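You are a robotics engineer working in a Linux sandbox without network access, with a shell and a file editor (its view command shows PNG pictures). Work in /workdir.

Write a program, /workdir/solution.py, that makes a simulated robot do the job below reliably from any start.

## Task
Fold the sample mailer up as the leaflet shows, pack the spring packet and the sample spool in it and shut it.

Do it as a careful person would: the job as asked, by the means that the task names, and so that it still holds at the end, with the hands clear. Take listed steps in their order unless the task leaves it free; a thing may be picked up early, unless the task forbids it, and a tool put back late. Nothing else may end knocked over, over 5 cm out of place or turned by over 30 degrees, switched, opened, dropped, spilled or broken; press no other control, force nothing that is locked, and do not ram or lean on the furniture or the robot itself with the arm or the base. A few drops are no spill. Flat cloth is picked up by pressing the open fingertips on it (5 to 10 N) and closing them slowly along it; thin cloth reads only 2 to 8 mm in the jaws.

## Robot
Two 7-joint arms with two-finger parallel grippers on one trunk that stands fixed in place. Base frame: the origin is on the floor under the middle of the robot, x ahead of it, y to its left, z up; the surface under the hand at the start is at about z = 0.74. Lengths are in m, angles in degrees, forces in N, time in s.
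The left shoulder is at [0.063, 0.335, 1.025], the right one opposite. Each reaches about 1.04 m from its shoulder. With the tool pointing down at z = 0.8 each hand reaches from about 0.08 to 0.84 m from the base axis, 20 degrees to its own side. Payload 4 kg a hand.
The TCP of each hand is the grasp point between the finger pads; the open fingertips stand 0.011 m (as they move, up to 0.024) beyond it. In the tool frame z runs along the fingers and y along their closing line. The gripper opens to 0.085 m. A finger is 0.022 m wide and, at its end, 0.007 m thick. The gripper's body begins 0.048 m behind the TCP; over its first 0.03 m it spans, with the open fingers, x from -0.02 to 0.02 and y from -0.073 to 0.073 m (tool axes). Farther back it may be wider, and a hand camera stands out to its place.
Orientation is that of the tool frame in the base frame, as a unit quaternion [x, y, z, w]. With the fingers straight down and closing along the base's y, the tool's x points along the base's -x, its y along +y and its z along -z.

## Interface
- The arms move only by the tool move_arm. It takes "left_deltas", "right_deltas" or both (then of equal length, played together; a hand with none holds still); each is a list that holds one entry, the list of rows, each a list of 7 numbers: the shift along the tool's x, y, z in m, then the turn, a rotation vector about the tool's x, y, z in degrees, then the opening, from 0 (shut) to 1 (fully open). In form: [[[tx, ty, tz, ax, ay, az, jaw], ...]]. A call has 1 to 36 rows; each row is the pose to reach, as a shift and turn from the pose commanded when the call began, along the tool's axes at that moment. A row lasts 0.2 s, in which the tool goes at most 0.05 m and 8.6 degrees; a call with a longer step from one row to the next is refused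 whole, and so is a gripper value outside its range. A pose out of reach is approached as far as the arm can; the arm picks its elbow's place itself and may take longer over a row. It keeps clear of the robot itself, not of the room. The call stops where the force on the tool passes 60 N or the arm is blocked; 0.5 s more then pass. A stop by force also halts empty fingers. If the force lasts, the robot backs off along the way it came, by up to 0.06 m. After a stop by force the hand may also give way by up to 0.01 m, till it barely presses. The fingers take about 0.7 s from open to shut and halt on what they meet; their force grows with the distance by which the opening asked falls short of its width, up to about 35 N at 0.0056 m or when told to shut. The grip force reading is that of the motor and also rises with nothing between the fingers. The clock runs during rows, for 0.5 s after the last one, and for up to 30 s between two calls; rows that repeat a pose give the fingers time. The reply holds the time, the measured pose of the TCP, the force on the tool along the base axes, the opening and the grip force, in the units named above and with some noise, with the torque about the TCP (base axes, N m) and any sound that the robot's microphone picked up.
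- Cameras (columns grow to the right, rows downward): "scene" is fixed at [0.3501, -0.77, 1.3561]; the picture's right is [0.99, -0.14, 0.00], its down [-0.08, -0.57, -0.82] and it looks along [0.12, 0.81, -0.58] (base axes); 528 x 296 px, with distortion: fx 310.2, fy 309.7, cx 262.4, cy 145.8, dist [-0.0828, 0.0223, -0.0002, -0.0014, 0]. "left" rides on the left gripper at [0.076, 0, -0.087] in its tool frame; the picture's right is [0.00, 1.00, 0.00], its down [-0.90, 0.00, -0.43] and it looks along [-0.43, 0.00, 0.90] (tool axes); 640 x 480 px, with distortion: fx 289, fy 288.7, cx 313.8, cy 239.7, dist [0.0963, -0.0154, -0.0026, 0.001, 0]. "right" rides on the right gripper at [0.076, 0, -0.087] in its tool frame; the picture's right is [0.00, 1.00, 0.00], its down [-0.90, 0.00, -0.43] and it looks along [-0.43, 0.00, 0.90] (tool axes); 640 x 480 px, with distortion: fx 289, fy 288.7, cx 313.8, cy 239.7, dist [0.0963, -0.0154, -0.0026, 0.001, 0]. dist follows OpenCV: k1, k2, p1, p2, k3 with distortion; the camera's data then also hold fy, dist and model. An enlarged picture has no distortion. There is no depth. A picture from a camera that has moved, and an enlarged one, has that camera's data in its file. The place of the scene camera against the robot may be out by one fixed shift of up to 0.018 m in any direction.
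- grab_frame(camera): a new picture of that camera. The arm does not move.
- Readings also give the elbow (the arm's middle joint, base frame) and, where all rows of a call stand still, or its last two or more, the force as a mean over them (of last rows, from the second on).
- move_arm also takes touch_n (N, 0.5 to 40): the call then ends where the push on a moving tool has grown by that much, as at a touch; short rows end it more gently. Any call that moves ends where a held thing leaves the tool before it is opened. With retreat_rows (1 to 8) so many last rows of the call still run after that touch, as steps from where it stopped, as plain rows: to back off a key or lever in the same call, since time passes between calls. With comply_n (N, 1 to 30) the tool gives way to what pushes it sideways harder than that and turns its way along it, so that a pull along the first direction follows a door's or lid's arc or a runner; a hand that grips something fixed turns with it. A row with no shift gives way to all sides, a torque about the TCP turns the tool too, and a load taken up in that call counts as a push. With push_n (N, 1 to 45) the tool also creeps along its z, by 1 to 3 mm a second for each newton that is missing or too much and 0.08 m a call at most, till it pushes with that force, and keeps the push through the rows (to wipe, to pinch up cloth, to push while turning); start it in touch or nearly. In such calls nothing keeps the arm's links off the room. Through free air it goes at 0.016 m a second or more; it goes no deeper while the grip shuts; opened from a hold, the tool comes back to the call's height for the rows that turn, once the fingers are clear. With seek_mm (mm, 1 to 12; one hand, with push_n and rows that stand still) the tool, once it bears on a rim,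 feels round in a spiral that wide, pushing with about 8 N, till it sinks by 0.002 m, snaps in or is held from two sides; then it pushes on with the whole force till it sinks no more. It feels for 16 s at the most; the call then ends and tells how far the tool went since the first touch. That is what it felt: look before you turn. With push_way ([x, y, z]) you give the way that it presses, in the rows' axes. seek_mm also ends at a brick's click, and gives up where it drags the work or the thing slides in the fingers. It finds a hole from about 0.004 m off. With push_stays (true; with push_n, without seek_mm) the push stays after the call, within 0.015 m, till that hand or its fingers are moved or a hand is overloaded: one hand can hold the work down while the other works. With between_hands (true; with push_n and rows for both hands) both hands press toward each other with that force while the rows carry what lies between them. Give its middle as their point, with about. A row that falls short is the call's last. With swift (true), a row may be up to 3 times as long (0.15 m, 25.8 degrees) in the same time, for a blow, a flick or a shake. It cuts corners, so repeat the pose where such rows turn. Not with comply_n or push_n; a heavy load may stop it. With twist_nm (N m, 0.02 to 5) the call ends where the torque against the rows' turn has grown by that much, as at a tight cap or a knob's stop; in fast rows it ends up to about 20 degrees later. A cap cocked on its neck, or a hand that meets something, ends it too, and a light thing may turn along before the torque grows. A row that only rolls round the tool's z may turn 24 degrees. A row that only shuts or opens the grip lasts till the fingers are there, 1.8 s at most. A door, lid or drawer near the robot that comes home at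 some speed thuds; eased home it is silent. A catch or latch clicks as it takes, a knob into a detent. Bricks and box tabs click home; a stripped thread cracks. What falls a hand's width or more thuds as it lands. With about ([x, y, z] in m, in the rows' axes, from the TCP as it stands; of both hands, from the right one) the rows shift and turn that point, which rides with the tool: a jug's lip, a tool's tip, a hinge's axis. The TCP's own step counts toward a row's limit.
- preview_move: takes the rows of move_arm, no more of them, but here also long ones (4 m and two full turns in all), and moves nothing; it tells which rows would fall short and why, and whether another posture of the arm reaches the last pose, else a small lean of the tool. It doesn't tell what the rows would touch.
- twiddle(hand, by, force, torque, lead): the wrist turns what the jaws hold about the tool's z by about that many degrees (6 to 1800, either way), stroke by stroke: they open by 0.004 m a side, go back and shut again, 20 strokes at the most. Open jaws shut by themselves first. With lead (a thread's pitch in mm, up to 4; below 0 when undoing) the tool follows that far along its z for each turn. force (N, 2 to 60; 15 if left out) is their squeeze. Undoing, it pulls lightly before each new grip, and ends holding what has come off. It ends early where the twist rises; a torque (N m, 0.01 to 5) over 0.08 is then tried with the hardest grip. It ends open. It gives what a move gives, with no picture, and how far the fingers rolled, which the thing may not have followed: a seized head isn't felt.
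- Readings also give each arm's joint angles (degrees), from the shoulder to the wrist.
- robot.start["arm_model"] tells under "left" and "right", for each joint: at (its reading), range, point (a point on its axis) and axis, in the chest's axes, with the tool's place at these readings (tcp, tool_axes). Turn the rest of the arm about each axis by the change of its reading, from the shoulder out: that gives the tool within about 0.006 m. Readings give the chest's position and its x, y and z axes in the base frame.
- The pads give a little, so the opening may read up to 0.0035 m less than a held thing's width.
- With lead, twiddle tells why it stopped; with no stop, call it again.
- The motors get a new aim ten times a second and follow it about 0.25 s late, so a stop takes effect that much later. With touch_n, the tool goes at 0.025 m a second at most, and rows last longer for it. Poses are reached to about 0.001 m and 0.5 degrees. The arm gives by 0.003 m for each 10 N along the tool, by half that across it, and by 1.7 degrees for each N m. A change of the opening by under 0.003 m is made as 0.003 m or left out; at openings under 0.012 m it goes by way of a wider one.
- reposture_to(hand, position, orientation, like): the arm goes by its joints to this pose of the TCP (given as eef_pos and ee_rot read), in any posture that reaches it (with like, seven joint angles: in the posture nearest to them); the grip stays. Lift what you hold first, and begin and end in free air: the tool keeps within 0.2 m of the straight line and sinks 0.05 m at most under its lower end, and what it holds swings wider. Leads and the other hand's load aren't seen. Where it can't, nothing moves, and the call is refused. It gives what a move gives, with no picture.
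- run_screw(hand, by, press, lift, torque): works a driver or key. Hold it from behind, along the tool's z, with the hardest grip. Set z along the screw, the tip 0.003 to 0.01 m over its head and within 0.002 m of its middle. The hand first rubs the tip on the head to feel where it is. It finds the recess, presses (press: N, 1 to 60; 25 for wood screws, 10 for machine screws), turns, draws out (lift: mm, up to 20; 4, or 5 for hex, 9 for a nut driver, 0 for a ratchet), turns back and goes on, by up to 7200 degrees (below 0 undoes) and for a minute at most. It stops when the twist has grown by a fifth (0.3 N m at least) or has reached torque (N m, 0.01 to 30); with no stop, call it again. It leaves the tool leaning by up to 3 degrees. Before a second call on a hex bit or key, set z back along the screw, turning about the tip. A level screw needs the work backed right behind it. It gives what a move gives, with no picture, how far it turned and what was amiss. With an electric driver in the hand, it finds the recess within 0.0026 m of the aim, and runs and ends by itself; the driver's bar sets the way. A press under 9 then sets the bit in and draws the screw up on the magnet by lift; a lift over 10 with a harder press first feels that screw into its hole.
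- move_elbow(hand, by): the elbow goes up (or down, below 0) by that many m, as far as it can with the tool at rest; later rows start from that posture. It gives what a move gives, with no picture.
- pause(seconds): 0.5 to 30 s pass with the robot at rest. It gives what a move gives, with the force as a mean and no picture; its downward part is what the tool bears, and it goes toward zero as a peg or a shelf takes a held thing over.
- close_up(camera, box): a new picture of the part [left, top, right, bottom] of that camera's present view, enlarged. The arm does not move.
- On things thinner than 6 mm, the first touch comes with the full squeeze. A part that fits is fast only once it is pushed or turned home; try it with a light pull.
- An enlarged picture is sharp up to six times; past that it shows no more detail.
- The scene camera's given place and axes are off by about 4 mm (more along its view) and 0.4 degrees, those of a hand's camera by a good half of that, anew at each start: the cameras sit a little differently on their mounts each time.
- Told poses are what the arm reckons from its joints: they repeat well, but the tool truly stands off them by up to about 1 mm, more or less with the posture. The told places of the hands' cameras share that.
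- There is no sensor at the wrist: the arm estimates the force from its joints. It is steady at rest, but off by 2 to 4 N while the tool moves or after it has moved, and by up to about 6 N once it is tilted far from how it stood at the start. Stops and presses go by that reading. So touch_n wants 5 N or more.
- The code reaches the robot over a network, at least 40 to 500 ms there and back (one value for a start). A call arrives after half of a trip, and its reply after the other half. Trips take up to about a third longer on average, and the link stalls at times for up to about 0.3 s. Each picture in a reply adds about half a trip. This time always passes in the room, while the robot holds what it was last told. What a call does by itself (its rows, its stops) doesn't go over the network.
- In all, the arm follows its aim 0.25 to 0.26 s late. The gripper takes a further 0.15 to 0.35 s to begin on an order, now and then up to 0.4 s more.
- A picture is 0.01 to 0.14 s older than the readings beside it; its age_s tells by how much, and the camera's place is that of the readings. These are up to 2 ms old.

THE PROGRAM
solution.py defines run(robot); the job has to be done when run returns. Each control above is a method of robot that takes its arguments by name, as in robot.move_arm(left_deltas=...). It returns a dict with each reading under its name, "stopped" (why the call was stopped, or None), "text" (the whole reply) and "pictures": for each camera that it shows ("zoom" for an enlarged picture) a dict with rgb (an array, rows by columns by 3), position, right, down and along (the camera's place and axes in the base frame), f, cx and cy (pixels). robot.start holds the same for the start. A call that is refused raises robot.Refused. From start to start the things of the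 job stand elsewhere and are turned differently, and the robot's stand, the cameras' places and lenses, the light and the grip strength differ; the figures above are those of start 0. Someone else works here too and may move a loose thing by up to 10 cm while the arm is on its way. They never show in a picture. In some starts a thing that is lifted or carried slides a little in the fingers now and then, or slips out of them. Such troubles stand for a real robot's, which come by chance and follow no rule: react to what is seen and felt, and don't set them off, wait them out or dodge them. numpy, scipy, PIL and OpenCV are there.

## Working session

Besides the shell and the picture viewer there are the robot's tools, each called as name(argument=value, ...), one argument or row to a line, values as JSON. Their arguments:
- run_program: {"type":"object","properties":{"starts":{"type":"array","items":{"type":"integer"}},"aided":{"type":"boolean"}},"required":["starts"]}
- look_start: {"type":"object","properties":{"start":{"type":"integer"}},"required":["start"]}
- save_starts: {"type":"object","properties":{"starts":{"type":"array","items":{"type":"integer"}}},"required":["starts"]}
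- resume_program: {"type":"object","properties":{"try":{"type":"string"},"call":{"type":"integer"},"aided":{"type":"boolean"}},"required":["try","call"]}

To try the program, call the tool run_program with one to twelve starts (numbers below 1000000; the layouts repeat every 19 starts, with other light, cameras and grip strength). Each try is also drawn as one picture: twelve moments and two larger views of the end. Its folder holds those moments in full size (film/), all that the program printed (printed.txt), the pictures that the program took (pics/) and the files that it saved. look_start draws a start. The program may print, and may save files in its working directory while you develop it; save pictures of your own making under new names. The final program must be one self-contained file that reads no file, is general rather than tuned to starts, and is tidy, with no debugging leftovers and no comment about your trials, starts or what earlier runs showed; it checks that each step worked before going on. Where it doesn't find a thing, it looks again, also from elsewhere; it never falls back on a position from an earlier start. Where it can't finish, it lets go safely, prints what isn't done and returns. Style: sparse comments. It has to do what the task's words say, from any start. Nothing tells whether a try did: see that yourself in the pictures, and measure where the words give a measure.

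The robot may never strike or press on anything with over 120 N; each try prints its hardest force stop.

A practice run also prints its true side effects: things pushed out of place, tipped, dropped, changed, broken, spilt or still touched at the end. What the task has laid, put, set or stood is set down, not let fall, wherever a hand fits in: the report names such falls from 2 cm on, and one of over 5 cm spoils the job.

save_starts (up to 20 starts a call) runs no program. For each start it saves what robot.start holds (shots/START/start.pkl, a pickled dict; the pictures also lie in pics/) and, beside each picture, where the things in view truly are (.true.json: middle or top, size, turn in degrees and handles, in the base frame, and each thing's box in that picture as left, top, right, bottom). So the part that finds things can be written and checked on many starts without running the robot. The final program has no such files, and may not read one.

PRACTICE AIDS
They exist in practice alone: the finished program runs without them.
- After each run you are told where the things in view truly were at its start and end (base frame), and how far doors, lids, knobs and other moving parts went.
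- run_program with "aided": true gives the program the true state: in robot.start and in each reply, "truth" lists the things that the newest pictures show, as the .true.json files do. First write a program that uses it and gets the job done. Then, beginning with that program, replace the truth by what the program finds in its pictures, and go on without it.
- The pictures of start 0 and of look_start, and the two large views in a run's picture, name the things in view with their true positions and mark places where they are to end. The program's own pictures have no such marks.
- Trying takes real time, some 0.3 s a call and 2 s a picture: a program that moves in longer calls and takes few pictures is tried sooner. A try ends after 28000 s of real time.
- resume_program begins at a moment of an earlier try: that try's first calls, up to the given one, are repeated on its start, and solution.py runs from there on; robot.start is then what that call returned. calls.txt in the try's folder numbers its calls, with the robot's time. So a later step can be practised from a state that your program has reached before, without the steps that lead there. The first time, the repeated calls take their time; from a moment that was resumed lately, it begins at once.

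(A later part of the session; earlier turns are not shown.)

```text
truly, parts that move: sample mailer right inner wall turns from 90 (shut) to 0 (open) degrees: 0 at the start, 0 to 104 on the way, 87.3 at the end; sample mailer right wall top turns from 90 (shut) to 0 (open) degrees: 0 at the start, -0.1 to 99.6 on the way, 92 at the end; sample mailer right outer wall turns from 90 (shut) to 0 (open) degrees: -0 at the start, -0 to 90.4 on the way, 89.6 at the end; sample mailer right back ear turns from 90 (shut) to 0 (open) degrees: 0 at the start, -27.8 to 167.7 on the way, 89.5 at the end; sample mailer right front ear turns from 90 (shut) to 0 (open) degrees: -0 at the start, -27.9 to 159.9 on the way, 89.5 at the end; sample mailer right lid wing turns from 90 (shut) to 0 (open) degrees: 0 at the start, -1.3 to 0.2 on the way, -0.3 at the end; sample mailer left inner wall turns from 90 (shut) to 0 (open) degrees: 0 at the start, 0 to 103.3 on the way, 90.7 at the end; sample mailer left wall top turns from 90 (shut) to 0 (open) degrees: 0 at the start, 0 to 99 on the way, 88.7 at the end
Not done: packing the spring packet and the sample spool, shutting the lid (the mailer could not be found).

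start 118: the program ran to its end; ended at 695 s after 259 calls; force stops 0; side effects: none; picture: runs/057_start118/film.png
truly, at the start (base frame, m): sample mailer middle [0.505, 0.03, 0.741], turned -40.0 degrees; spring packet middle [0.452, -0.325, 0.749], turned -122.0 degrees; sample mailer inside top [0.508, 0.033, 0.743], turned -40.0 degrees; sample spool middle [0.467, 0.268, 0.749], turned -47.0 degrees; sample mailer left lid wing middle [0.536, 0.232, 0.741], turned to 0.0 degrees (shut 90.0, open 0.0); sample mailer tuck flap middle [0.669, 0.228, 0.741], turned to -0.0 degrees (shut 90.0, open 0.0); sample mailer lid middle [0.617, 0.164, 0.741], turned to -0.0 degrees (shut 90.0, open 0.0); sample mailer left back ear middle [0.472, 0.17, 0.741], turned to 0.0 degrees (shut 90.0, open 0.0); sample mailer back wall middle [0.562, 0.098, 0.741], turned to -0.0 degrees (shut 90.0, open 0.0); sample mailer left outer wall middle [0.409, 0.11, 0.741], turned to -0.0 degrees (shut 90.0, open 0.0); sample mailer left wall top middle [0.382, 0.132, 0.741], turned to 0.0 degrees (shut 90.0, open 0.0); sample mailer left inner wall middle [0.356, 0.154, 0.741], turned to 0.0 degrees (shut 90.0, open 0.0); sample mailer right lid wing middle [0.698, 0.097, 0.741], turned to 0.0 degrees (shut 90.0, open 0.0); sample mailer right front ear middle [0.539, -0.11, 0.741], turned to -0.0 degrees (shut 90.0, open 0.0); sample mailer front wall middle [0.449, -0.038, 0.741], turned to 0.0 degrees (shut 90.0, open 0.0); sample mailer right back ear middle [0.649, 0.023, 0.741], turned to 0.0 degrees (shut 90.0, open 0.0)
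truly, at the end (base frame, m): sample mailer middle [0.508, 0.001, 0.741], turned -90.0 degrees; sample mailer left wall top middle [0.507, 0.091, 0.805], turned to 87.1 degrees (shut 90.0, open 0.0); sample mailer right wall top middle [0.508, -0.089, 0.805], turned to 89.4 degrees (shut 90.0, open 0.0); sample mailer left outer wall middle [0.507, 0.095, 0.773], turned to 89.6 degrees (shut 90.0, open 0.0); sample mailer right outer wall middle [0.508, -0.092, 0.773], turned to 89.6 degrees (shut 90.0, open 0.0); sample mailer left lid wing middle [0.508, 0.082, 0.779], turned to 93.0 degrees (shut 90.0, open 0.0); sample mailer left inner wall middle [0.507, 0.088, 0.774], turned to 92.2 degrees (shut 90.0, open 0.0); sample mailer right inner wall middle [0.508, -0.085, 0.774], turned to 89.9 degrees (shut 90.0, open 0.0); sample mailer right lid wing middle [0.509, -0.076, 0.779], turned to 101.2 degrees (shut 90.0, open 0.0); sample mailer lid middle [0.508, 0.001, 0.802], turned to 91.5 degrees (shut 90.0, open 0.0); sample mailer front wall middle [0.451, 0.001, 0.773], turned to 89.4 degrees (shut 90.0, open 0.0); sample mailer tuck flap middle [0.454, 0.001, 0.772], turned to 88.1 degrees (shut 90.0, open 0.0); sample mailer back wall middle [0.564, 0.002, 0.773], turned to 90.9 degrees (shut 90.0, open 0.0); leaflet middle [0.89, -0.109, 0.873], turned -90.0 degrees
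truly, parts that move: sample mailer left lid wing turns from 90 (shut) to 0 (open) degrees: 0 at the start, -0.5 to 172 on the way, 93 at the end; sample mailer tuck flap turns from 90 (shut) to 0 (open) degrees: -0 at the start, -0 to 115.3 on the way, 88.1 at the end; sample mailer lid turns from 90 (shut) to 0 (open) degrees: -0 at the start, -1.4 to 91.5 on the way, 91.5 at the end; sample mailer left back ear turns from 90 (shut) to 0 (open) degrees: 0 at the start, -35.2 to 160.3 on the way, 89.5 at the end; sample mailer back wall turns from 90 (shut) to 0 (open) degrees: -0 at the start, -0 to 149.8 on the way, 90.9 at the end; sample mailer left outer wall turns from 90 (shut) to 0 (open) degrees: -0 at the start, -0.8 to 90.4 on the way, 89.6 at the end; sample mailer left wall top turns from 90 (shut) to 0 (open) degrees: 0 at the start, -1 to 98.9 on the way, 87.1 at the end; sample mailer left inner wall turns from 90 (shut) to 0 (open) degrees: 0 at the start, -0.5 to 102.7 on the way, 92.2 at the end

start 121: the program ran to its end; ended at 646 s after 273 calls; force stops 0; side effects: none; picture: runs/057_start121/film.png
truly, at the start (base frame, m): sample mailer middle [0.414, 0.038, 0.741], turned -64.0 degrees; spring packet middle [0.317, -0.26, 0.749], turned -143.0 degrees; sample mailer inside top [0.418, 0.04, 0.743], turned -64.0 degrees; sample spool middle [0.594, 0.263, 0.749], turned 148.0 degrees; sample mailer left back ear middle [0.442, 0.179, 0.741], turned to 0.0 degrees (shut 90.0, open 0.0); sample mailer right front ear middle [0.386, -0.103, 0.741], turned to -0.0 degrees (shut 90.0, open 0.0); sample mailer right inner wall middle [0.499, -0.137, 0.741], turned to 0.0 degrees (shut 90.0, open 0.0); sample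 mailer right wall top middle [0.484, -0.106, 0.741], turned to 0.0 degrees (shut 90.0, open 0.0); sample mailer left outer wall middle [0.359, 0.15, 0.741], turned to -0.0 degrees (shut 90.0, open 0.0); sample mailer left wall top middle [0.344, 0.182, 0.741], turned to 0.0 degrees (shut 90.0, open 0.0); sample mailer right outer wall middle [0.468, -0.075, 0.741], turned to -0.0 degrees (shut 90.0, open 0.0); sample mailer left inner wall middle [0.329, 0.213, 0.741], turned to 0.0 degrees (shut 90.0, open 0.0); sample mailer left lid wing middle [0.525, 0.209, 0.741], turned to 0.0 degrees (shut 90.0, open 0.0); sample mailer back wall middle [0.493, 0.076, 0.741], turned to -0.0 degrees (shut 90.0, open 0.0); sample mailer left front ear middle [0.286, 0.104, 0.741], turned to -0.0 degrees (shut 90.0, open 0.0); sample mailer lid middle [0.571, 0.114, 0.741], turned to -0.0 degrees (shut 90.0, open 0.0)
truly, at the end (base frame, m): sample mailer middle [0.505, 0.002, 0.741], turned -89.0 degrees; sample mailer right wall top middle [0.507, -0.089, 0.805], turned to 89.5 degrees (shut 90.0, open 0.0); sample mailer left wall top middle [0.503, 0.092, 0.805], turned to 87.1 degrees (shut 90.0, open 0.0); sample mailer right outer wall middle [0.507, -0.092, 0.773], turned to 89.6 degrees (shut 90.0, open 0.0); sample mailer left outer wall middle [0.503, 0.095, 0.773], turned to 89.6 degrees (shut 90.0, open 0.0); sample mailer right inner wall middle [0.507, -0.085, 0.774], turned to 89.8 degrees (shut 90.0, open 0.0); sample mailer left inner wall middle [0.503, 0.088, 0.774], turned to 92.3 degrees (shut 90.0, open 0.0); sample mailer right lid wing middle [0.508, -0.076, 0.779], turned to 101.1 degrees (shut 90.0, open 0.0); sample mailer left lid wing middle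 [0.504, 0.079, 0.779], turned to 101.0 degrees (shut 90.0, open 0.0); sample mailer lid middle [0.506, 0.002, 0.802], turned to 91.5 degrees (shut 90.0, open 0.0); sample mailer front wall middle [0.448, 0.0, 0.773], turned to 89.3 degrees (shut 90.0, open 0.0); sample mailer tuck flap middle [0.451, 0.0, 0.772], turned to 88.1 degrees (shut 90.0, open 0.0); sample mailer back wall middle [0.561, 0.003, 0.773], turned to 90.9 degrees (shut 90.0, open 0.0); leaflet middle [0.815, -0.139, 0.873], turned -96.0 degrees
truly, parts that move: sample mailer left back ear turns from 90 (shut) to 0 (open) degrees: 0 at the start, -27.8 to 159.8 on the way, 89.5 at the end; sample mailer right front ear turns from 90 (shut) to 0 (open) degrees: -0 at the start, -31.9 to 166.2 on the way, 89.5 at the end; sample mailer right inner wall turns from 90 (shut) to 0 (open) degrees: 0 at the start, 0 to 103.1 on the way, 89.8 at the end; sample mailer right wall top turns from 90 (shut) to 0 (open) degrees: 0 at the start, -0.1 to 99.5 on the way, 89.5 at the end; sample mailer left outer wall turns from 90 (shut) to 0 (open) degrees: -0 at the start, -0.8 to 90.4 on the way, 89.6 at the end; sample mailer left wall top turns from 90 (shut) to 0 (open) degrees: 0 at the start, 0 to 98.7 on the way, 87.1 at the end; sample mailer right outer wall turns from 90 (shut) to 0 (open) degrees: -0 at the start, -0 to 90.4 on the way, 89.6 at the end; sample mailer left inner wall turns from 90 (shut) to 0 (open) degrees: 0 at the start, 0 to 102.7 on the way, 92.3 at the end

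start 122: the program ran to its end; ended at 636 s after 257 calls; force stops 0; side effects: none; picture: runs/057_start122/film.png
truly, at the start (base frame, m): sample mailer middle [0.449, 0.053, 0.741], turned 169.0 degrees; spring packet middle [0.514, -0.384, 0.749], turned -97.0 degrees; sample mailer inside top [0.448, 0.05, 0.743], turned 169.0 degrees; sample spool middle [0.596, 0.212, 0.749], turned 16.0 degrees; sample mailer tuck flap middle [0.399, -0.199, 0.741], turned to -0.0 degrees (shut 90.0, open 0.0); sample mailer front wall middle [0.466, 0.139, 0.741], turned to 0.0 degrees (shut 90.0, open 0.0); sample mailer left lid wing middle [0.518, -0.139, 0.741], turned to 0.0 degrees (shut 90.0, open 0.0); sample mailer lid middle [0.415, -0.118, 0.741], turned to -0.0 degrees (shut 90.0, open 0.0); sample mailer left front ear middle [0.579, 0.116, 0.741], turned to -0.0 degrees (shut 90.0, open 0.0); sample mailer right front ear middle [0.353, 0.161, 0.741], turned to -0.0 degrees (shut 90.0, open 0.0); sample mailer left back ear middle [0.545, -0.054, 0.741], turned to 0.0 degrees (shut 90.0, open 0.0); sample mailer left outer wall middle [0.572, 0.029, 0.741], turned to -0.0 degrees (shut 90.0, open 0.0); sample mailer back wall middle [0.432, -0.033, 0.741], turned to -0.0 degrees (shut 90.0, open 0.0); sample mailer right outer wall middle [0.326, 0.078, 0.741], turned to -0.0 degrees (shut 90.0, open 0.0); sample mailer right lid wing middle [0.312, -0.097, 0.741], turned to 0.0 degrees (shut 90.0, open 0.0); sample mailer left wall top middle [0.606, 0.022, 0.741], turned to 0.0 degrees (shut 90.0, open 0.0)
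truly, at the end (base frame, m): sample mailer middle [0.505, 0.001, 0.741], turned -90.0 degrees; sample mailer left wall top middle [0.504, 0.091, 0.805], turned to 88.1 degrees (shut 90.0, open 0.0); sample mailer right wall top middle [0.505, -0.09, 0.805], turned to 87.8 degrees (shut 90.0, open 0.0); sample mailer left outer wall middle [0.504, 0.094, 0.773], turned to 89.6 degrees (shut 90.0, open 0.0); sample mailer right outer wall middle [0.505, -0.093, 0.773], turned to 89.6 degrees (shut 90.0, open 0.0); sample mailer left inner wall middle [0.504, 0.087, 0.774], turned to 91.3 degrees (shut 90.0, open 0.0); sample mailer left lid wing middle [0.505, 0.079, 0.779], turned to 100.3 degrees (shut 90.0, open 0.0); sample mailer right inner wall middle [0.505, -0.086, 0.774], turned to 91.5 degrees (shut 90.0, open 0.0); sample mailer right lid wing middle [0.506, -0.077, 0.779], turned to 101.1 degrees (shut 90.0, open 0.0); sample mailer lid middle [0.505, 0.001, 0.802], turned to 91.5 degrees (shut 90.0, open 0.0); sample mailer front wall middle [0.448, 0.0, 0.773], turned to 89.3 degrees (shut 90.0, open 0.0); sample mailer tuck flap middle [0.451, 0.0, 0.772], turned to 88.1 degrees (shut 90.0, open 0.0); sample mailer back wall middle [0.561, 0.001, 0.773], turned to 90.9 degrees (shut 90.0, open 0.0); leaflet middle [0.807, -0.138, 0.873], turned -108.0 degrees
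truly, parts that move: sample mailer tuck flap turns from 90 (shut) to 0 (open) degrees: -0 at the start, -0 to 115.2 on the way, 88.1 at the end; sample mailer front wall turns from 90 (shut) to 0 (open) degrees: 0 at the start, 0 to 147.5 on the way, 89.3 at the end; sample mailer left lid wing turns from 90 (shut) to 0 (open) degrees: 0 at the start, -1.5 to 172 on the way, 100.3 at the end; sample mailer lid turns from 90 (shut) to 0 (open) degrees: -0 at the start, -1.3 to 91.5 on the way, 91.5 at the end; sample mailer left front ear turns from 90 (shut) to 0 (open) degrees: -0 at the start, -29.9 to 163.7 on the way, 89.5 at the end; sample mailer right front ear turns from 90 (shut) to 0 (open) degrees: -0 at the start, -29.9 to 168.1 on the way, 89.5 at the end; sample mailer left back ear turns from 90 (shut) to 0 (open) degrees: 0 at the start, -33.6 to 163.2 on the way, 89.5 at the end; sample mailer left outer wall turns from 90 (shut) to 0 (open) degrees: -0 at the start, -0 to 90.4 on the way, 89.6 at the end

start 123: the program ran to its end; ended at 622 s after 256 calls; force stops 0; side effects: none; picture: runs/057_start123/film.png
truly, at the start (base frame, m): sample mailer middle [0.615, -0.087, 0.741], turned 114.0 degrees; spring packet middle [0.459, -0.356, 0.749], turned -21.0 degrees; sample mailer inside top [0.611, -0.089, 0.743], turned 114.0 degrees; sample spool middle [0.446, 0.083, 0.749], turned -117.0 degrees; sample mailer left lid wing middle [0.497, -0.254, 0.741], turned to 0.0 degrees (shut 90.0, open 0.0); sample mailer left back ear middle [0.582, -0.227, 0.741], turned to 0.0 degrees (shut 90.0, open 0.0); sample mailer right wall top middle [0.55, 0.059, 0.741], turned to 0.0 degrees (shut 90.0, open 0.0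); sample mailer right inner wall middle [0.536, 0.09, 0.741], turned to 0.0 degrees (shut 90.0, open 0.0); sample mailer right outer wall middle [0.564, 0.027, 0.741], turned to -0.0 degrees (shut 90.0, open 0.0); sample mailer left inner wall middle [0.693, -0.265, 0.741], turned to 0.0 degrees (shut 90.0, open 0.0); sample mailer right back ear middle [0.489, -0.017, 0.741], turned to 0.0 degrees (shut 90.0, open 0.0); sample mailer right front ear middle [0.647, 0.053, 0.741], turned to -0.0 degrees (shut 90.0, open 0.0); sample mailer left wall top middle [0.679, -0.233, 0.741], turned to 0.0 degrees (shut 90.0, open 0.0); sample mailer tuck flap middle [0.379, -0.191, 0.741], turned to -0.0 degrees (shut 90.0, open 0.0); sample mailer lid middle [0.455, -0.158, 0.741], turned to -0.0 degrees (shut 90.0, open 0.0); sample mailer left outer wall middle [0.665, -0.201, 0.741], turned to -0.0 degrees (shut 90.0, open 0.0)
truly, at the end (base frame, m): sample mailer middle [0.507, 0.001, 0.741], turned -89.0 degrees; sample mailer right wall top middle [0.509, -0.09, 0.805], turned to 87.2 degrees (shut 90.0, open 0.0); sample mailer left wall top middle [0.506, 0.091, 0.805], turned to 84.6 degrees (shut 90.0, open 0.0); sample mailer right outer wall middle [0.509, -0.093, 0.773], turned to 89.6 degrees (shut 90.0, open 0.0); sample mailer left outer wall middle [0.506, 0.094, 0.773], turned to 89.6 degrees (shut 90.0, open 0.0); sample mailer right inner wall middle [0.509, -0.086, 0.774], turned to 92.1 degrees (shut 90.0, open 0.0); sample mailer left inner wall middle [0.506, 0.087, 0.774], turned to 94.7 degrees (shut 90.0, open 0.0); sample mailer right lid wing middle [0.51, -0.077, 0.779], turned to 101.1 degrees (shut 90.0, open 0.0); sample mailer lid middle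 [0.508, 0.001, 0.802], turned to 91.3 degrees (shut 90.0, open 0.0); sample mailer front wall middle [0.45, 0.0, 0.773], turned to 89.3 degrees (shut 90.0, open 0.0); sample mailer tuck flap middle [0.453, 0.0, 0.772], turned to 88.2 degrees (shut 90.0, open 0.0); sample mailer back wall middle [0.563, 0.002, 0.773], turned to 91.1 degrees (shut 90.0, open 0.0); leaflet middle [0.882, 0.073, 0.873], turned -91.0 degrees
truly, parts that move: sample mailer left lid wing turns from 90 (shut) to 0 (open) degrees: 0 at the start, -1.3 to 172 on the way, 101.2 at the end; sample mailer left back ear turns from 90 (shut) to 0 (open) degrees: 0 at the start, -34.9 to 167.3 on the way, 89.5 at the end; sample mailer right wall top turns from 90 (shut) to 0 (open) degrees: 0 at the start, 0 to 98.9 on the way, 87.2 at the end; sample mailer right inner wall turns from 90 (shut) to 0 (open) degrees: 0 at the start, 0 to 100.3 on the way, 92.1 at the end; sample mailer right outer wall turns from 90 (shut) to 0 (open) degrees: -0 at the start, -1.3 to 90.4 on the way, 89.6 at the end; sample mailer left inner wall turns from 90 (shut) to 0 (open) degrees: 0 at the start, 0 to 99.8 on the way, 94.7 at the end; sample mailer right back ear turns from 90 (shut) to 0 (open) degrees: 0 at the start, -34.9 to 163.8 on the way, 89.5 at the end; sample mailer right front ear turns from 90 (shut) to 0 (open) degrees: -0 at the start, -36.3 to 167.3 on the way, 89.5 at the end

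start 124: the program ran to its end; ended at 745 s after 285 calls; force stops 0; side effects: none; picture: runs/057_start124/film.png
truly, at the start (base frame, m): sample mailer middle [0.541, -0.078, 0.741], turned 5.0 degrees; spring packet middle [0.475, -0.301, 0.749], turned 180.0 degrees; sample mailer inside top [0.541, -0.074, 0.743], turned 5.0 degrees; sample spool middle [0.587, 0.301, 0.749], turned 80.0 degrees; sample mailer tuck flap middle [0.517, 0.178, 0.741], turned to -0.0 degrees (shut 90.0, open 0.0); sample mailer lid middle [0.525, 0.096, 0.741], turned to -0.0 degrees (shut 90.0, open 0.0); sample mailer left front ear middle [0.434, -0.175, 0.741], turned to -0.0 degrees (shut 90.0, open 0.0); sample mailer front wall middle [0.549, -0.166, 0.741], turned to 0.0 degrees (shut 90.0, open 0.0); sample mailer left lid wing middle [0.42, 0.086, 0.741], turned to 0.0 degrees (shut 90.0, open 0.0); sample mailer right lid wing middle [0.63, 0.106, 0.741], turned to 0.0 degrees (shut 90.0, open 0.0); sample mailer left outer wall middle [0.416, -0.09, 0.741], turned to -0.0 degrees (shut 90.0, open 0.0); sample mailer back wall middle [0.533, 0.01, 0.741], turned to -0.0 degrees (shut 90.0, open 0.0); sample mailer left wall top middle [0.382, -0.093, 0.741], turned to 0.0 degrees (shut 90.0, open 0.0); sample mailer right front ear middle [0.663, -0.154, 0.741], turned to -0.0 degrees (shut 90.0, open 0.0); sample mailer left back ear middle [0.419, -0.003, 0.741], turned to 0.0 degrees (shut 90.0, open 0.0); sample mailer left inner wall middle [0.348, -0.096, 0.741], turned to 0.0 degrees (shut 90.0, open 0.0)
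truly, at the end (base frame, m): sample mailer middle [0.506, 0.003, 0.741], turned -87.0 degrees; sample mailer right wall top middle [0.51, -0.087, 0.805], turned to 88.2 degrees (shut 90.0, open 0.0); sample mailer left wall top middle [0.502, 0.093, 0.805], turned to 86.5 degrees (shut 90.0, open 0.0); sample mailer right outer wall middle [0.511, -0.09, 0.773], turned to 89.6 degrees (shut 90.0, open 0.0); sample mailer left outer wall middle [0.502, 0.096, 0.773], turned to 89.6 degrees (shut 90.0, open 0.0); sample mailer right inner wall middle [0.51, -0.083, 0.774], turned to 91.2 degrees (shut 90.0, open 0.0); sample mailer right lid wing middle [0.511, -0.077, 0.779], turned to 95.2 degrees (shut 90.0, open 0.0); sample mailer left inner wall middle [0.502, 0.089, 0.774], turned to 92.8 degrees (shut 90.0, open 0.0); sample mailer left lid wing middle [0.504, 0.08, 0.779], turned to 101.3 degrees (shut 90.0, open 0.0); sample mailer lid middle [0.507, 0.003, 0.802], turned to 91.5 degrees (shut 90.0, open 0.0); sample mailer front wall middle [0.449, 0.0, 0.773], turned to 89.4 degrees (shut 90.0, open 0.0); sample mailer tuck flap middle [0.452, 0.0, 0.772], turned to 88.1 degrees (shut 90.0, open 0.0); sample mailer back wall middle [0.562, 0.006, 0.773], turned to 90.9 degrees (shut 90.0, open 0.0)
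truly, parts that move: sample mailer tuck flap turns from 90 (shut) to 0 (open) degrees: -0 at the start, -0 to 115.3 on the way, 88.1 at the end; sample mailer lid turns from 90 (shut) to 0 (open) degrees: -0 at the start, -1.3 to 91.5 on the way, 91.5 at the end; sample mailer left front ear turns from 90 (shut) to 0 (open) degrees: -0 at the start, -28.6 to 167.6 on the way, 89.5 at the end; sample mailer front wall turns from 90 (shut) to 0 (open) degrees: 0 at the start, 0 to 147.2 on the way, 89.4 at the end; sample mailer left lid wing turns from 90 (shut) to 0 (open) degrees: 0 at the start, -0.2 to 172 on the way, 101.3 at the end; sample mailer right lid wing turns from 90 (shut) to 0 (open) degrees: 0 at the start, -0.9 to 172 on the way, 95.2 at the end; sample mailer left outer wall turns from 90 (shut) to 0 (open) degrees: -0 at the start, -7.9 to 90.4 on the way, 89.6 at the end; sample mailer back wall turns from 90 (shut) to 0 (open) degrees: -0 at the start, -0.3 to 150 on the way, 90.9 at the end

start 126: the program ran to its end; ended at 685 s after 257 calls; force stops 0; side effects: none; picture: runs/057_start126/film.png
truly, at the start (base frame, m): sample mailer middle [0.528, -0.039, 0.741], turned 148.0 degrees; spring packet middle [0.513, -0.348, 0.749], turned 62.0 degrees; sample mailer inside top [0.526, -0.043, 0.743], turned 148.0 degrees; sample spool middle [0.392, 0.304, 0.749], turned 57.0 degrees; sample mailer right front ear middle [0.476, 0.095, 0.741], turned to -0.0 degrees (shut 90.0, open 0.0); sample mailer left lid wing middle [0.525, -0.243, 0.741], turned to 0.0 degrees (shut 90.0, open 0.0); sample mailer tuck flap middle [0.392, -0.257, 0.741], turned to -0.0 degrees (shut 90.0, open 0.0); sample mailer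 front wall middle [0.574, 0.035, 0.741], turned to 0.0 degrees (shut 90.0, open 0.0); sample mailer right wall top middle [0.392, 0.045, 0.741], turned to 0.0 degrees (shut 90.0, open 0.0); sample mailer left back ear middle [0.58, -0.174, 0.741], turned to 0.0 degrees (shut 90.0, open 0.0); sample mailer right inner wall middle [0.363, 0.063, 0.741], turned to 0.0 degrees (shut 90.0, open 0.0); sample mailer right outer wall middle [0.422, 0.027, 0.741], turned to -0.0 degrees (shut 90.0, open 0.0); sample mailer lid middle [0.436, -0.187, 0.741], turned to -0.0 degrees (shut 90.0, open 0.0); sample mailer back wall middle [0.481, -0.114, 0.741], turned to -0.0 degrees (shut 90.0, open 0.0); sample mailer left wall top middle [0.664, -0.124, 0.741], turned to 0.0 degrees (shut 90.0, open 0.0); sample mailer left outer wall middle [0.634, -0.105, 0.741], turned to -0.0 degrees (shut 90.0, open 0.0)
truly, at the end (base frame, m): sample mailer middle [0.507, 0.0, 0.741], turned -88.0 degrees; sample mailer right wall top middle [0.51, -0.09, 0.805], turned to 88.0 degrees (shut 90.0, open 0.0); sample mailer left wall top middle [0.503, 0.09, 0.805], turned to 87.2 degrees (shut 90.0, open 0.0); sample mailer left outer wall middle [0.503, 0.093, 0.773], turned to 89.6 degrees (shut 90.0, open 0.0); sample mailer right outer wall middle [0.51, -0.094, 0.773], turned to 89.6 degrees (shut 90.0, open 0.0); sample mailer left inner wall middle [0.504, 0.086, 0.774], turned to 92.2 degrees (shut 90.0, open 0.0); sample mailer right inner wall middle [0.51, -0.086, 0.774], turned to 91.4 degrees (shut 90.0, open 0.0); sample mailer right lid wing middle [0.511, -0.077, 0.779], turned to 101.2 degrees (shut 90.0, open 0.0); sample mailer lid middle [0.507, 0.0, 0.802], turned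 to 91.5 degrees (shut 90.0, open 0.0); sample mailer front wall middle [0.45, -0.002, 0.773], turned to 89.3 degrees (shut 90.0, open 0.0); sample mailer tuck flap middle [0.453, -0.002, 0.772], turned to 88.1 degrees (shut 90.0, open 0.0); sample mailer back wall middle [0.563, 0.002, 0.773], turned to 90.9 degrees (shut 90.0, open 0.0); leaflet middle [0.864, -0.07, 0.873], turned -90.0 degrees
truly, parts that move: sample mailer right front ear turns from 90 (shut) to 0 (open) degrees: -0 at the start, -39.7 to 165.3 on the way, 89.5 at the end; sample mailer left lid wing turns from 90 (shut) to 0 (open) degrees: 0 at the start, -0.1 to 172 on the way, 101.2 at the end; sample mailer tuck flap turns from 90 (shut) to 0 (open) degrees: -0 at the start, -0 to 115.2 on the way, 88.1 at the end; sample mailer front wall turns from 90 (shut) to 0 (open) degrees: 0 at the start, 0 to 149.7 on the way, 89.3 at the end; sample mailer right wall top turns from 90 (shut) to 0 (open) degrees: 0 at the start, 0 to 99 on the way, 88 at the end; sample mailer left back ear turns from 90 (shut) to 0 (open) degrees: 0 at the start, -27.8 to 166.9 on the way, 89.5 at the end; sample mailer right inner wall turns from 90 (shut) to 0 (open) degrees: 0 at the start, 0 to 104.5 on the way, 91.4 at the end; sample mailer right outer wall turns from 90 (shut) to 0 (open) degrees: -0 at the start, -0 to 90.4 on the way, 89.6 at the end

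start 128: the program ran to its end; ended at 726 s after 312 calls; force stops 0; side effects: none; picture: runs/057_start128/film.png
truly, at the start (base frame, m): sample mailer middle [0.425, -0.017, 0.741], turned -141.0 degrees; spring packet middle [0.355, -0.345, 0.749], turned -41.0 degrees; sample mailer inside top [0.428, -0.02, 0.743], turned -141.0 degrees; sample spool middle [0.527, 0.179, 0.749], turned -70.0 degrees; sample mailer right lid wing middle [0.454, -0.219, 0.741], turned to 0.0 degrees (shut 90.0, open 0.0); sample mailer lid middle [0.535, -0.153, 0.741], turned to -0.0 degrees (shut 90.0, open 0.0); sample mailer tuck flap middle [0.587, -0.217, 0.741], turned to -0.0 degrees (shut 90.0, open 0.0); sample mailer right back ear middle [0.391, -0.157, 0.741], turned to 0.0 degrees (shut 90.0, open 0.0); sample mailer back wall middle [0.481, -0.086, 0.741], turned to -0.0 degrees (shut 90.0, open 0.0); sample mailer left front ear middle [0.46, 0.123, 0.741], turned to -0.0 degrees (shut 90.0, open 0.0); sample mailer left lid wing middle [0.617, -0.087, 0.741], turned to 0.0 degrees (shut 90.0, open 0.0); sample mailer left outer wall middle [0.523, 0.062, 0.741], turned to -0.0 degrees (shut 90.0, open 0.0); sample mailer front wall middle [0.37, 0.051, 0.741], turned to 0.0 degrees (shut 90.0, open 0.0); sample mailer left wall top middle [0.55, 0.083, 0.741], turned to 0.0 degrees (shut 90.0, open 0.0); sample mailer right outer wall middle [0.328, -0.096, 0.741], turned to -0.0 degrees (shut 90.0, open 0.0); sample mailer left inner wall middle [0.576, 0.105, 0.741], turned to 0.0 degrees (shut 90.0, open 0.0)
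truly, at the end (base frame, m): sample mailer middle [0.505, 0.003, 0.741], turned -88.0 degrees; sample mailer right wall top middle [0.509, -0.087, 0.805], turned to 89.2 degrees (shut 90.0, open 0.0); sample mailer left wall top middle [0.502, 0.094, 0.805], turned to 88.7 degrees (shut 90.0, open 0.0); sample mailer right outer wall middle [0.509, -0.09, 0.773], turned to 89.6 degrees (shut 90.0, open 0.0); sample mailer left outer wall middle [0.501, 0.097, 0.773], turned to 89.6 degrees (shut 90.0, open 0.0); sample mailer right inner wall middle [0.509, -0.083, 0.774], turned to 90.1 degrees (shut 90.0, open 0.0); sample mailer right lid wing middle [0.51, -0.074, 0.779], turned to 101.1 degrees (shut 90.0, open 0.0); sample mailer left inner wall middle [0.502, 0.09, 0.774], turned to 90.6 degrees (shut 90.0, open 0.0); sample mailer left lid wing middle [0.503, 0.081, 0.779], turned to 101.2 degrees (shut 90.0, open 0.0); sample mailer lid middle [0.506, 0.003, 0.802], turned to 91.3 degrees (shut 90.0, open 0.0); sample mailer front wall middle [0.449, 0.001, 0.773], turned to 89.3 degrees (shut 90.0, open 0.0); sample mailer tuck flap middle [0.452, 0.001, 0.772], turned to 88.2 degrees (shut 90.0, open 0.0); sample mailer back wall middle [0.561, 0.006, 0.773], turned to 91.1 degrees (shut 90.0, open 0.0); leaflet middle [0.838, -0.054, 0.873], turned -72.0 degrees
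truly, parts that move: sample mailer right lid wing turns from 90 (shut) to 0 (open) degrees: 0 at the start, -0.2 to 172 on the way, 101.1 at the end; sample mailer lid turns from 90 (shut) to 0 (open) degrees: -0 at the start, -1.3 to 91.4 on the way, 91.3 at the end; sample mailer tuck flap turns from 90 (shut) to 0 (open) degrees: -0 at the start, -0 to 115.3 on the way, 88.2 at the end; sample mailer right back ear turns from 90 (shut) to 0 (open) degrees: 0 at the start, -28.2 to 159.9 on the way, 89.5 at the end; sample mailer back wall turns from 90 (shut) to 0 (open) degrees: -0 at the start, -0 to 148.3 on the way, 91.1 at the end; sample mailer left front ear turns from 90 (shut) to 0 (open) degrees: -0 at the start, -30.1 to 164.6 on the way, 89.5 at the end; sample mailer left lid wing turns from 90 (shut) to 0 (open) degrees: 0 at the start, -1.5 to 172 on the way, 101.2 at the end; sample mailer left outer wall turns from 90 (shut) to 0 (open) degrees: -0 at the start, -0 to 90.4 on the way, 89.6 at the end

start 130: the program ran to its end; ended at 605 s after 257 calls; force stops 0; side effects: none; picture: runs/057_start130/film.png
truly, at the start (base frame, m): sample mailer middle [0.523, 0.063, 0.741], turned -95.0 degrees; spring packet middle [0.529, -0.36, 0.749], turned -106.0 degrees; sample mailer inside top [0.527, 0.062, 0.743], turned -95.0 degrees; sample spool middle [0.418, 0.317, 0.749], turned 176.0 degrees; sample mailer left wall top middle [0.538, 0.222, 0.741], turned to 0.0 degrees (shut 90.0, open 0.0); sample mailer left inner wall middle [0.541, 0.256, 0.741], turned to 0.0 degrees (shut 90.0, open 0.0); sample mailer left front ear middle [0.448, 0.185, 0.741], turned to -0.0 degrees (shut 90.0, open 0.0); sample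 mailer left outer wall middle [0.535, 0.187, 0.741], turned to -0.0 degrees (shut 90.0, open 0.0); sample mailer left back ear middle [0.62, 0.169, 0.741], turned to 0.0 degrees (shut 90.0, open 0.0); sample mailer front wall middle [0.436, 0.071, 0.741], turned to 0.0 degrees (shut 90.0, open 0.0); sample mailer right inner wall middle [0.505, -0.13, 0.741], turned to 0.0 degrees (shut 90.0, open 0.0); sample mailer right wall top middle [0.508, -0.096, 0.741], turned to 0.0 degrees (shut 90.0, open 0.0); sample mailer right front ear middle [0.426, -0.044, 0.741], turned to -0.0 degrees (shut 90.0, open 0.0); sample mailer right outer wall middle [0.512, -0.062, 0.741], turned to -0.0 degrees (shut 90.0, open 0.0); sample mailer back wall middle [0.611, 0.055, 0.741], turned to -0.0 degrees (shut 90.0, open 0.0); sample mailer left lid wing middle [0.707, 0.151, 0.741], turned to 0.0 degrees (shut 90.0, open 0.0)
truly, at the end (base frame, m): sample mailer middle [0.505, 0.0, 0.741], turned -87.0 degrees; sample mailer left wall top middle [0.501, 0.091, 0.805], turned to 86.6 degrees (shut 90.0, open 0.0); sample mailer right wall top middle [0.509, -0.09, 0.805], turned to 87.1 degrees (shut 90.0, open 0.0); sample mailer left outer wall middle [0.501, 0.094, 0.773], turned to 89.6 degrees (shut 90.0, open 0.0); sample mailer right outer wall middle [0.509, -0.093, 0.773], turned to 89.6 degrees (shut 90.0, open 0.0); sample mailer left inner wall middle [0.501, 0.087, 0.774], turned to 92.8 degrees (shut 90.0, open 0.0); sample mailer right inner wall middle [0.509, -0.086, 0.774], turned to 92.3 degrees (shut 90.0, open 0.0); sample mailer right lid wing middle [0.51, -0.077, 0.779], turned to 101.2 degrees (shut 90.0, open 0.0); sample mailer lid middle [0.506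, 0.0, 0.802], turned to 91.5 degrees (shut 90.0, open 0.0); sample mailer front wall middle [0.448, -0.002, 0.773], turned to 89.4 degrees (shut 90.0, open 0.0); sample mailer tuck flap middle [0.451, -0.002, 0.772], turned to 88.1 degrees (shut 90.0, open 0.0); sample mailer back wall middle [0.561, 0.003, 0.773], turned to 90.9 degrees (shut 90.0, open 0.0)
truly, parts that move: sample mailer left wall top turns from 90 (shut) to 0 (open) degrees: 0 at the start, -0.2 to 99.4 on the way, 86.6 at the end; sample mailer left inner wall turns from 90 (shut) to 0 (open) degrees: 0 at the start, 0 to 101.9 on the way, 92.8 at the end; sample mailer left front ear turns from 90 (shut) to 0 (open) degrees: -0 at the start, -27.9 to 165.6 on the way, 89.5 at the end; sample mailer left outer wall turns from 90 (shut) to 0 (open) degrees: -0 at the start, -0 to 90.4 on the way, 89.6 at the end; sample mailer left back ear turns from 90 (shut) to 0 (open) degrees: 0 at the start, -36.5 to 165.2 on the way, 89.5 at the end; sample mailer front wall turns from 90 (shut) to 0 (open) degrees: 0 at the start, 0 to 147.1 on the way, 89.4 at the end; sample mailer right inner wall turns from 90 (shut) to 0 (open) degrees: 0 at the start, -0.4 to 108 on the way, 92.3 at the end; sample mailer right wall top turns from 90 (shut) to 0 (open) degrees: 0 at the start, -0.6 to 99 on the way, 87.1 at the end

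start 131: the program ran to its end; ended at 751 s after 256 calls; force stops 0; side effects: none; picture: runs/057_start131/film.png
truly, at the start (base frame, m): sample mailer middle [0.588, 0.039, 0.741], turned 169.0 degrees; spring packet middle [0.689, -0.233, 0.749], turned -4.0 degrees; sample mailer inside top [0.587, 0.035, 0.743], turned 169.0 degrees; sample spool middle [0.466, 0.235, 0.749], turned 41.0 degrees; sample mailer tuck flap middle [0.538, -0.213, 0.741], turned to -0.0 degrees (shut 90.0, open 0.0); sample mailer lid middle [0.554, -0.132, 0.741], turned to -0.0 degrees (shut 90.0, open 0.0); sample mailer right lid wing middle [0.451, -0.112, 0.741], turned to 0.0 degrees (shut 90.0, open 0.0); sample mailer back wall middle [0.571, -0.047, 0.741], turned to -0.0 degrees (shut 90.0, open 0.0); sample mailer left lid wing middle [0.657, -0.153, 0.741], turned to 0.0 degrees (shut 90.0, open 0.0); sample mailer right back ear middle [0.458, -0.023, 0.741], turned to 0.0 degrees (shut 90.0, open 0.0); sample mailer right front ear middle [0.492, 0.147, 0.741], turned to -0.0 degrees (shut 90.0, open 0.0); sample mailer left back ear middle [0.684, -0.068, 0.741], turned to 0.0 degrees (shut 90.0, open 0.0); sample mailer right outer wall middle [0.466, 0.064, 0.741], turned to -0.0 degrees (shut 90.0, open 0.0); sample mailer front wall middle [0.605, 0.125, 0.741], turned to 0.0 degrees (shut 90.0, open 0.0); sample mailer right wall top middle [0.431, 0.07, 0.741], turned to 0.0 degrees (shut 90.0, open 0.0); sample mailer right inner wall middle [0.398, 0.077, 0.741], turned to 0.0 degrees (shut 90.0, open 0.0)
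truly, at the end (base frame, m): sample mailer middle [0.505, 0.0, 0.741], turned -89.0 degrees; sample mailer left wall top middle [0.503, 0.09, 0.805], turned to 86.5 degrees (shut 90.0, open 0.0); sample mailer right wall top middle [0.507, -0.09, 0.805], turned to 87.8 degrees (shut 90.0, open 0.0); sample mailer left outer wall middle [0.503, 0.093, 0.773], turned to 89.6 degrees (shut 90.0, open 0.0); sample mailer right outer wall middle [0.507, -0.094, 0.773], turned to 89.6 degrees (shut 90.0, open 0.0); sample mailer left inner wall middle [0.503, 0.086, 0.774], turned to 92.9 degrees (shut 90.0, open 0.0); sample mailer right inner wall middle [0.507, -0.086, 0.774], turned to 91.5 degrees (shut 90.0, open 0.0); sample mailer right lid wing middle [0.508, -0.08, 0.779], turned to 95.7 degrees (shut 90.0, open 0.0); sample mailer lid middle [0.505, 0.0, 0.802], turned to 91.5 degrees (shut 90.0, open 0.0); sample mailer front wall middle [0.448, -0.001, 0.773], turned to 89.4 degrees (shut 90.0, open 0.0); sample mailer tuck flap middle [0.451, -0.001, 0.772], turned to 88.1 degrees (shut 90.0, open 0.0); sample mailer back wall middle [0.561, 0.001, 0.773], turned to 90.9 degrees (shut 90.0, open 0.0)
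truly, parts that move: sample mailer tuck flap turns from 90 (shut) to 0 (open) degrees: -0 at the start, -0 to 123.3 on the way, 88.1 at the end; sample mailer lid turns from 90 (shut) to 0 (open) degrees: -0 at the start, -1.4 to 91.5 on the way, 91.5 at the end; sample mailer right lid wing turns from 90 (shut) to 0 (open) degrees: 0 at the start, 0 to 172 on the way, 95.7 at the end; sample mailer back wall turns from 90 (shut) to 0 (open) degrees: -0 at the start, -0.1 to 149.1 on the way, 90.9 at the end; sample mailer left lid wing turns from 90 (shut) to 0 (open) degrees: 0 at the start, -0.9 to 172 on the way, 95 at the end; sample mailer right back ear turns from 90 (shut) to 0 (open) degrees: 0 at the start, -32 to 164.6 on the way, 89.5 at the end; sample mailer right front ear turns from 90 (shut) to 0 (open) degrees: -0 at the start, -29.9 to 168.7 on the way, 89.5 at the end; sample mailer left back ear turns from 90 (shut) to 0 (open) degrees: 0 at the start, -32 to 167.8 on the way, 89.5 at the end
```

```bash
cd /workdir; ls runs | tail -15; ls runs/057_start117 runs/057_start117/pics | head -120; cat runs/057_start117/printed.txt; tail -50 runs/057_start117/calls.txt
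```

```text
054_start107
055_start107
056_start107
057_start114
057_start116
057_start117
057_start118
057_start121
057_start122
057_start123
057_start124
057_start126
057_start128
057_start130
057_start131
runs/057_start117:
calls.txt
film
film.png
pics
printed.txt
solution.py

runs/057_start117/pics:
000_left.json
000_left.png
000_right.json
000_right.png
000_scene.json
000_scene.png
007_right.json
007_right.png
008_left.json
008_left.png
012_right.json
012_right.png
016_right.json
016_right.png
017_left.json
017_left.png
021_left.json
021_left.png
025_left.json
025_left.png
034_left.json
034_left.png
038_right.json
038_right.png
039_left.json
039_left.png
043_right.json
043_right.png
044_left.json
044_left.png
052_right.json
052_right.png
053_left.json
053_left.png
057_right.json
057_right.png
058_left.json
058_left.png
062_right.json
062_right.png
063_left.json
063_left.png
067_right.json
067_right.png
068_left.json
068_left.png
073_right.json
073_right.png
084_right.json
084_right.png
085_left.json
085_left.png
090_left.json
090_left.png
103_right.json
103_right.png
104_left.json
104_left.png
108_right.json
108_right.png
115_right.json
115_right.png
116_left.json
116_left.png
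123_left.json
123_left.png
132_left.json
132_left.png
140_left.json
140_left.png
154_left.json
154_left.png
161_right.json
161_right.png
169_right.json
169_right.png
177_right.json
177_right.png
191_right.json
191_right.png
195_right.json
195_right.png
196_left.json
196_left.png
200_right.json
200_right.png
203_right.json
203_right.png
208_left.json
208_left.png
214_right.json
214_right.png
215_left.json
215_left.png
218_right.json
218_right.png
219_left.json
219_left.png
222_right.json
222_right.png
223_left.json
223_left.png
Not done: packing the spring packet and the sample spool, shutting the lid (the mailer could not be found).
137 416.3 s move_arm
138 417.8 s move_arm
139 419.1 s move_arm
140 423.6 s move_arm
141 427.1 s move_arm
142 428.6 s pause
143 429.0 s grab_frame
144 435.8 s move_arm
145 442.2 s move_arm
146 444.4 s move_arm
147 447.3 s move_arm
148 450.8 s move_arm
149 455.2 s move_arm
150 463.6 s move_arm
151 465.7 s move_arm
152 468.7 s move_arm
153 472.8 s move_arm
154 474.4 s pause
155 474.8 s grab_frame
156 478.3 s move_arm
157 482.4 s move_arm
158 483.9 s pause
159 484.3 s grab_frame
160 484.9 s grab_frame
161 488.8 s move_arm
162 490.4 s pause
163 490.8 s grab_frame
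164 493.2 s move_arm
165 494.7 s pause
166 495.1 s grab_frame
167 497.9 s move_arm
168 499.1 s move_arm
169 504.5 s move_arm
170 505.9 s pause
171 506.4 s grab_frame
172 511.2 s move_arm
173 514.1 s move_arm
174 518.9 s move_arm
175 520.4 s pause
176 520.8 s grab_frame
177 521.5 s grab_frame
178 524.0 s move_arm
179 525.5 s pause
180 526.0 s grab_frame
181 526.6 s grab_frame
182 529.1 s move_arm
183 530.6 s pause
184 531.0 s grab_frame
185 531.6 s grab_frame
186 535.3 s move_arm
```

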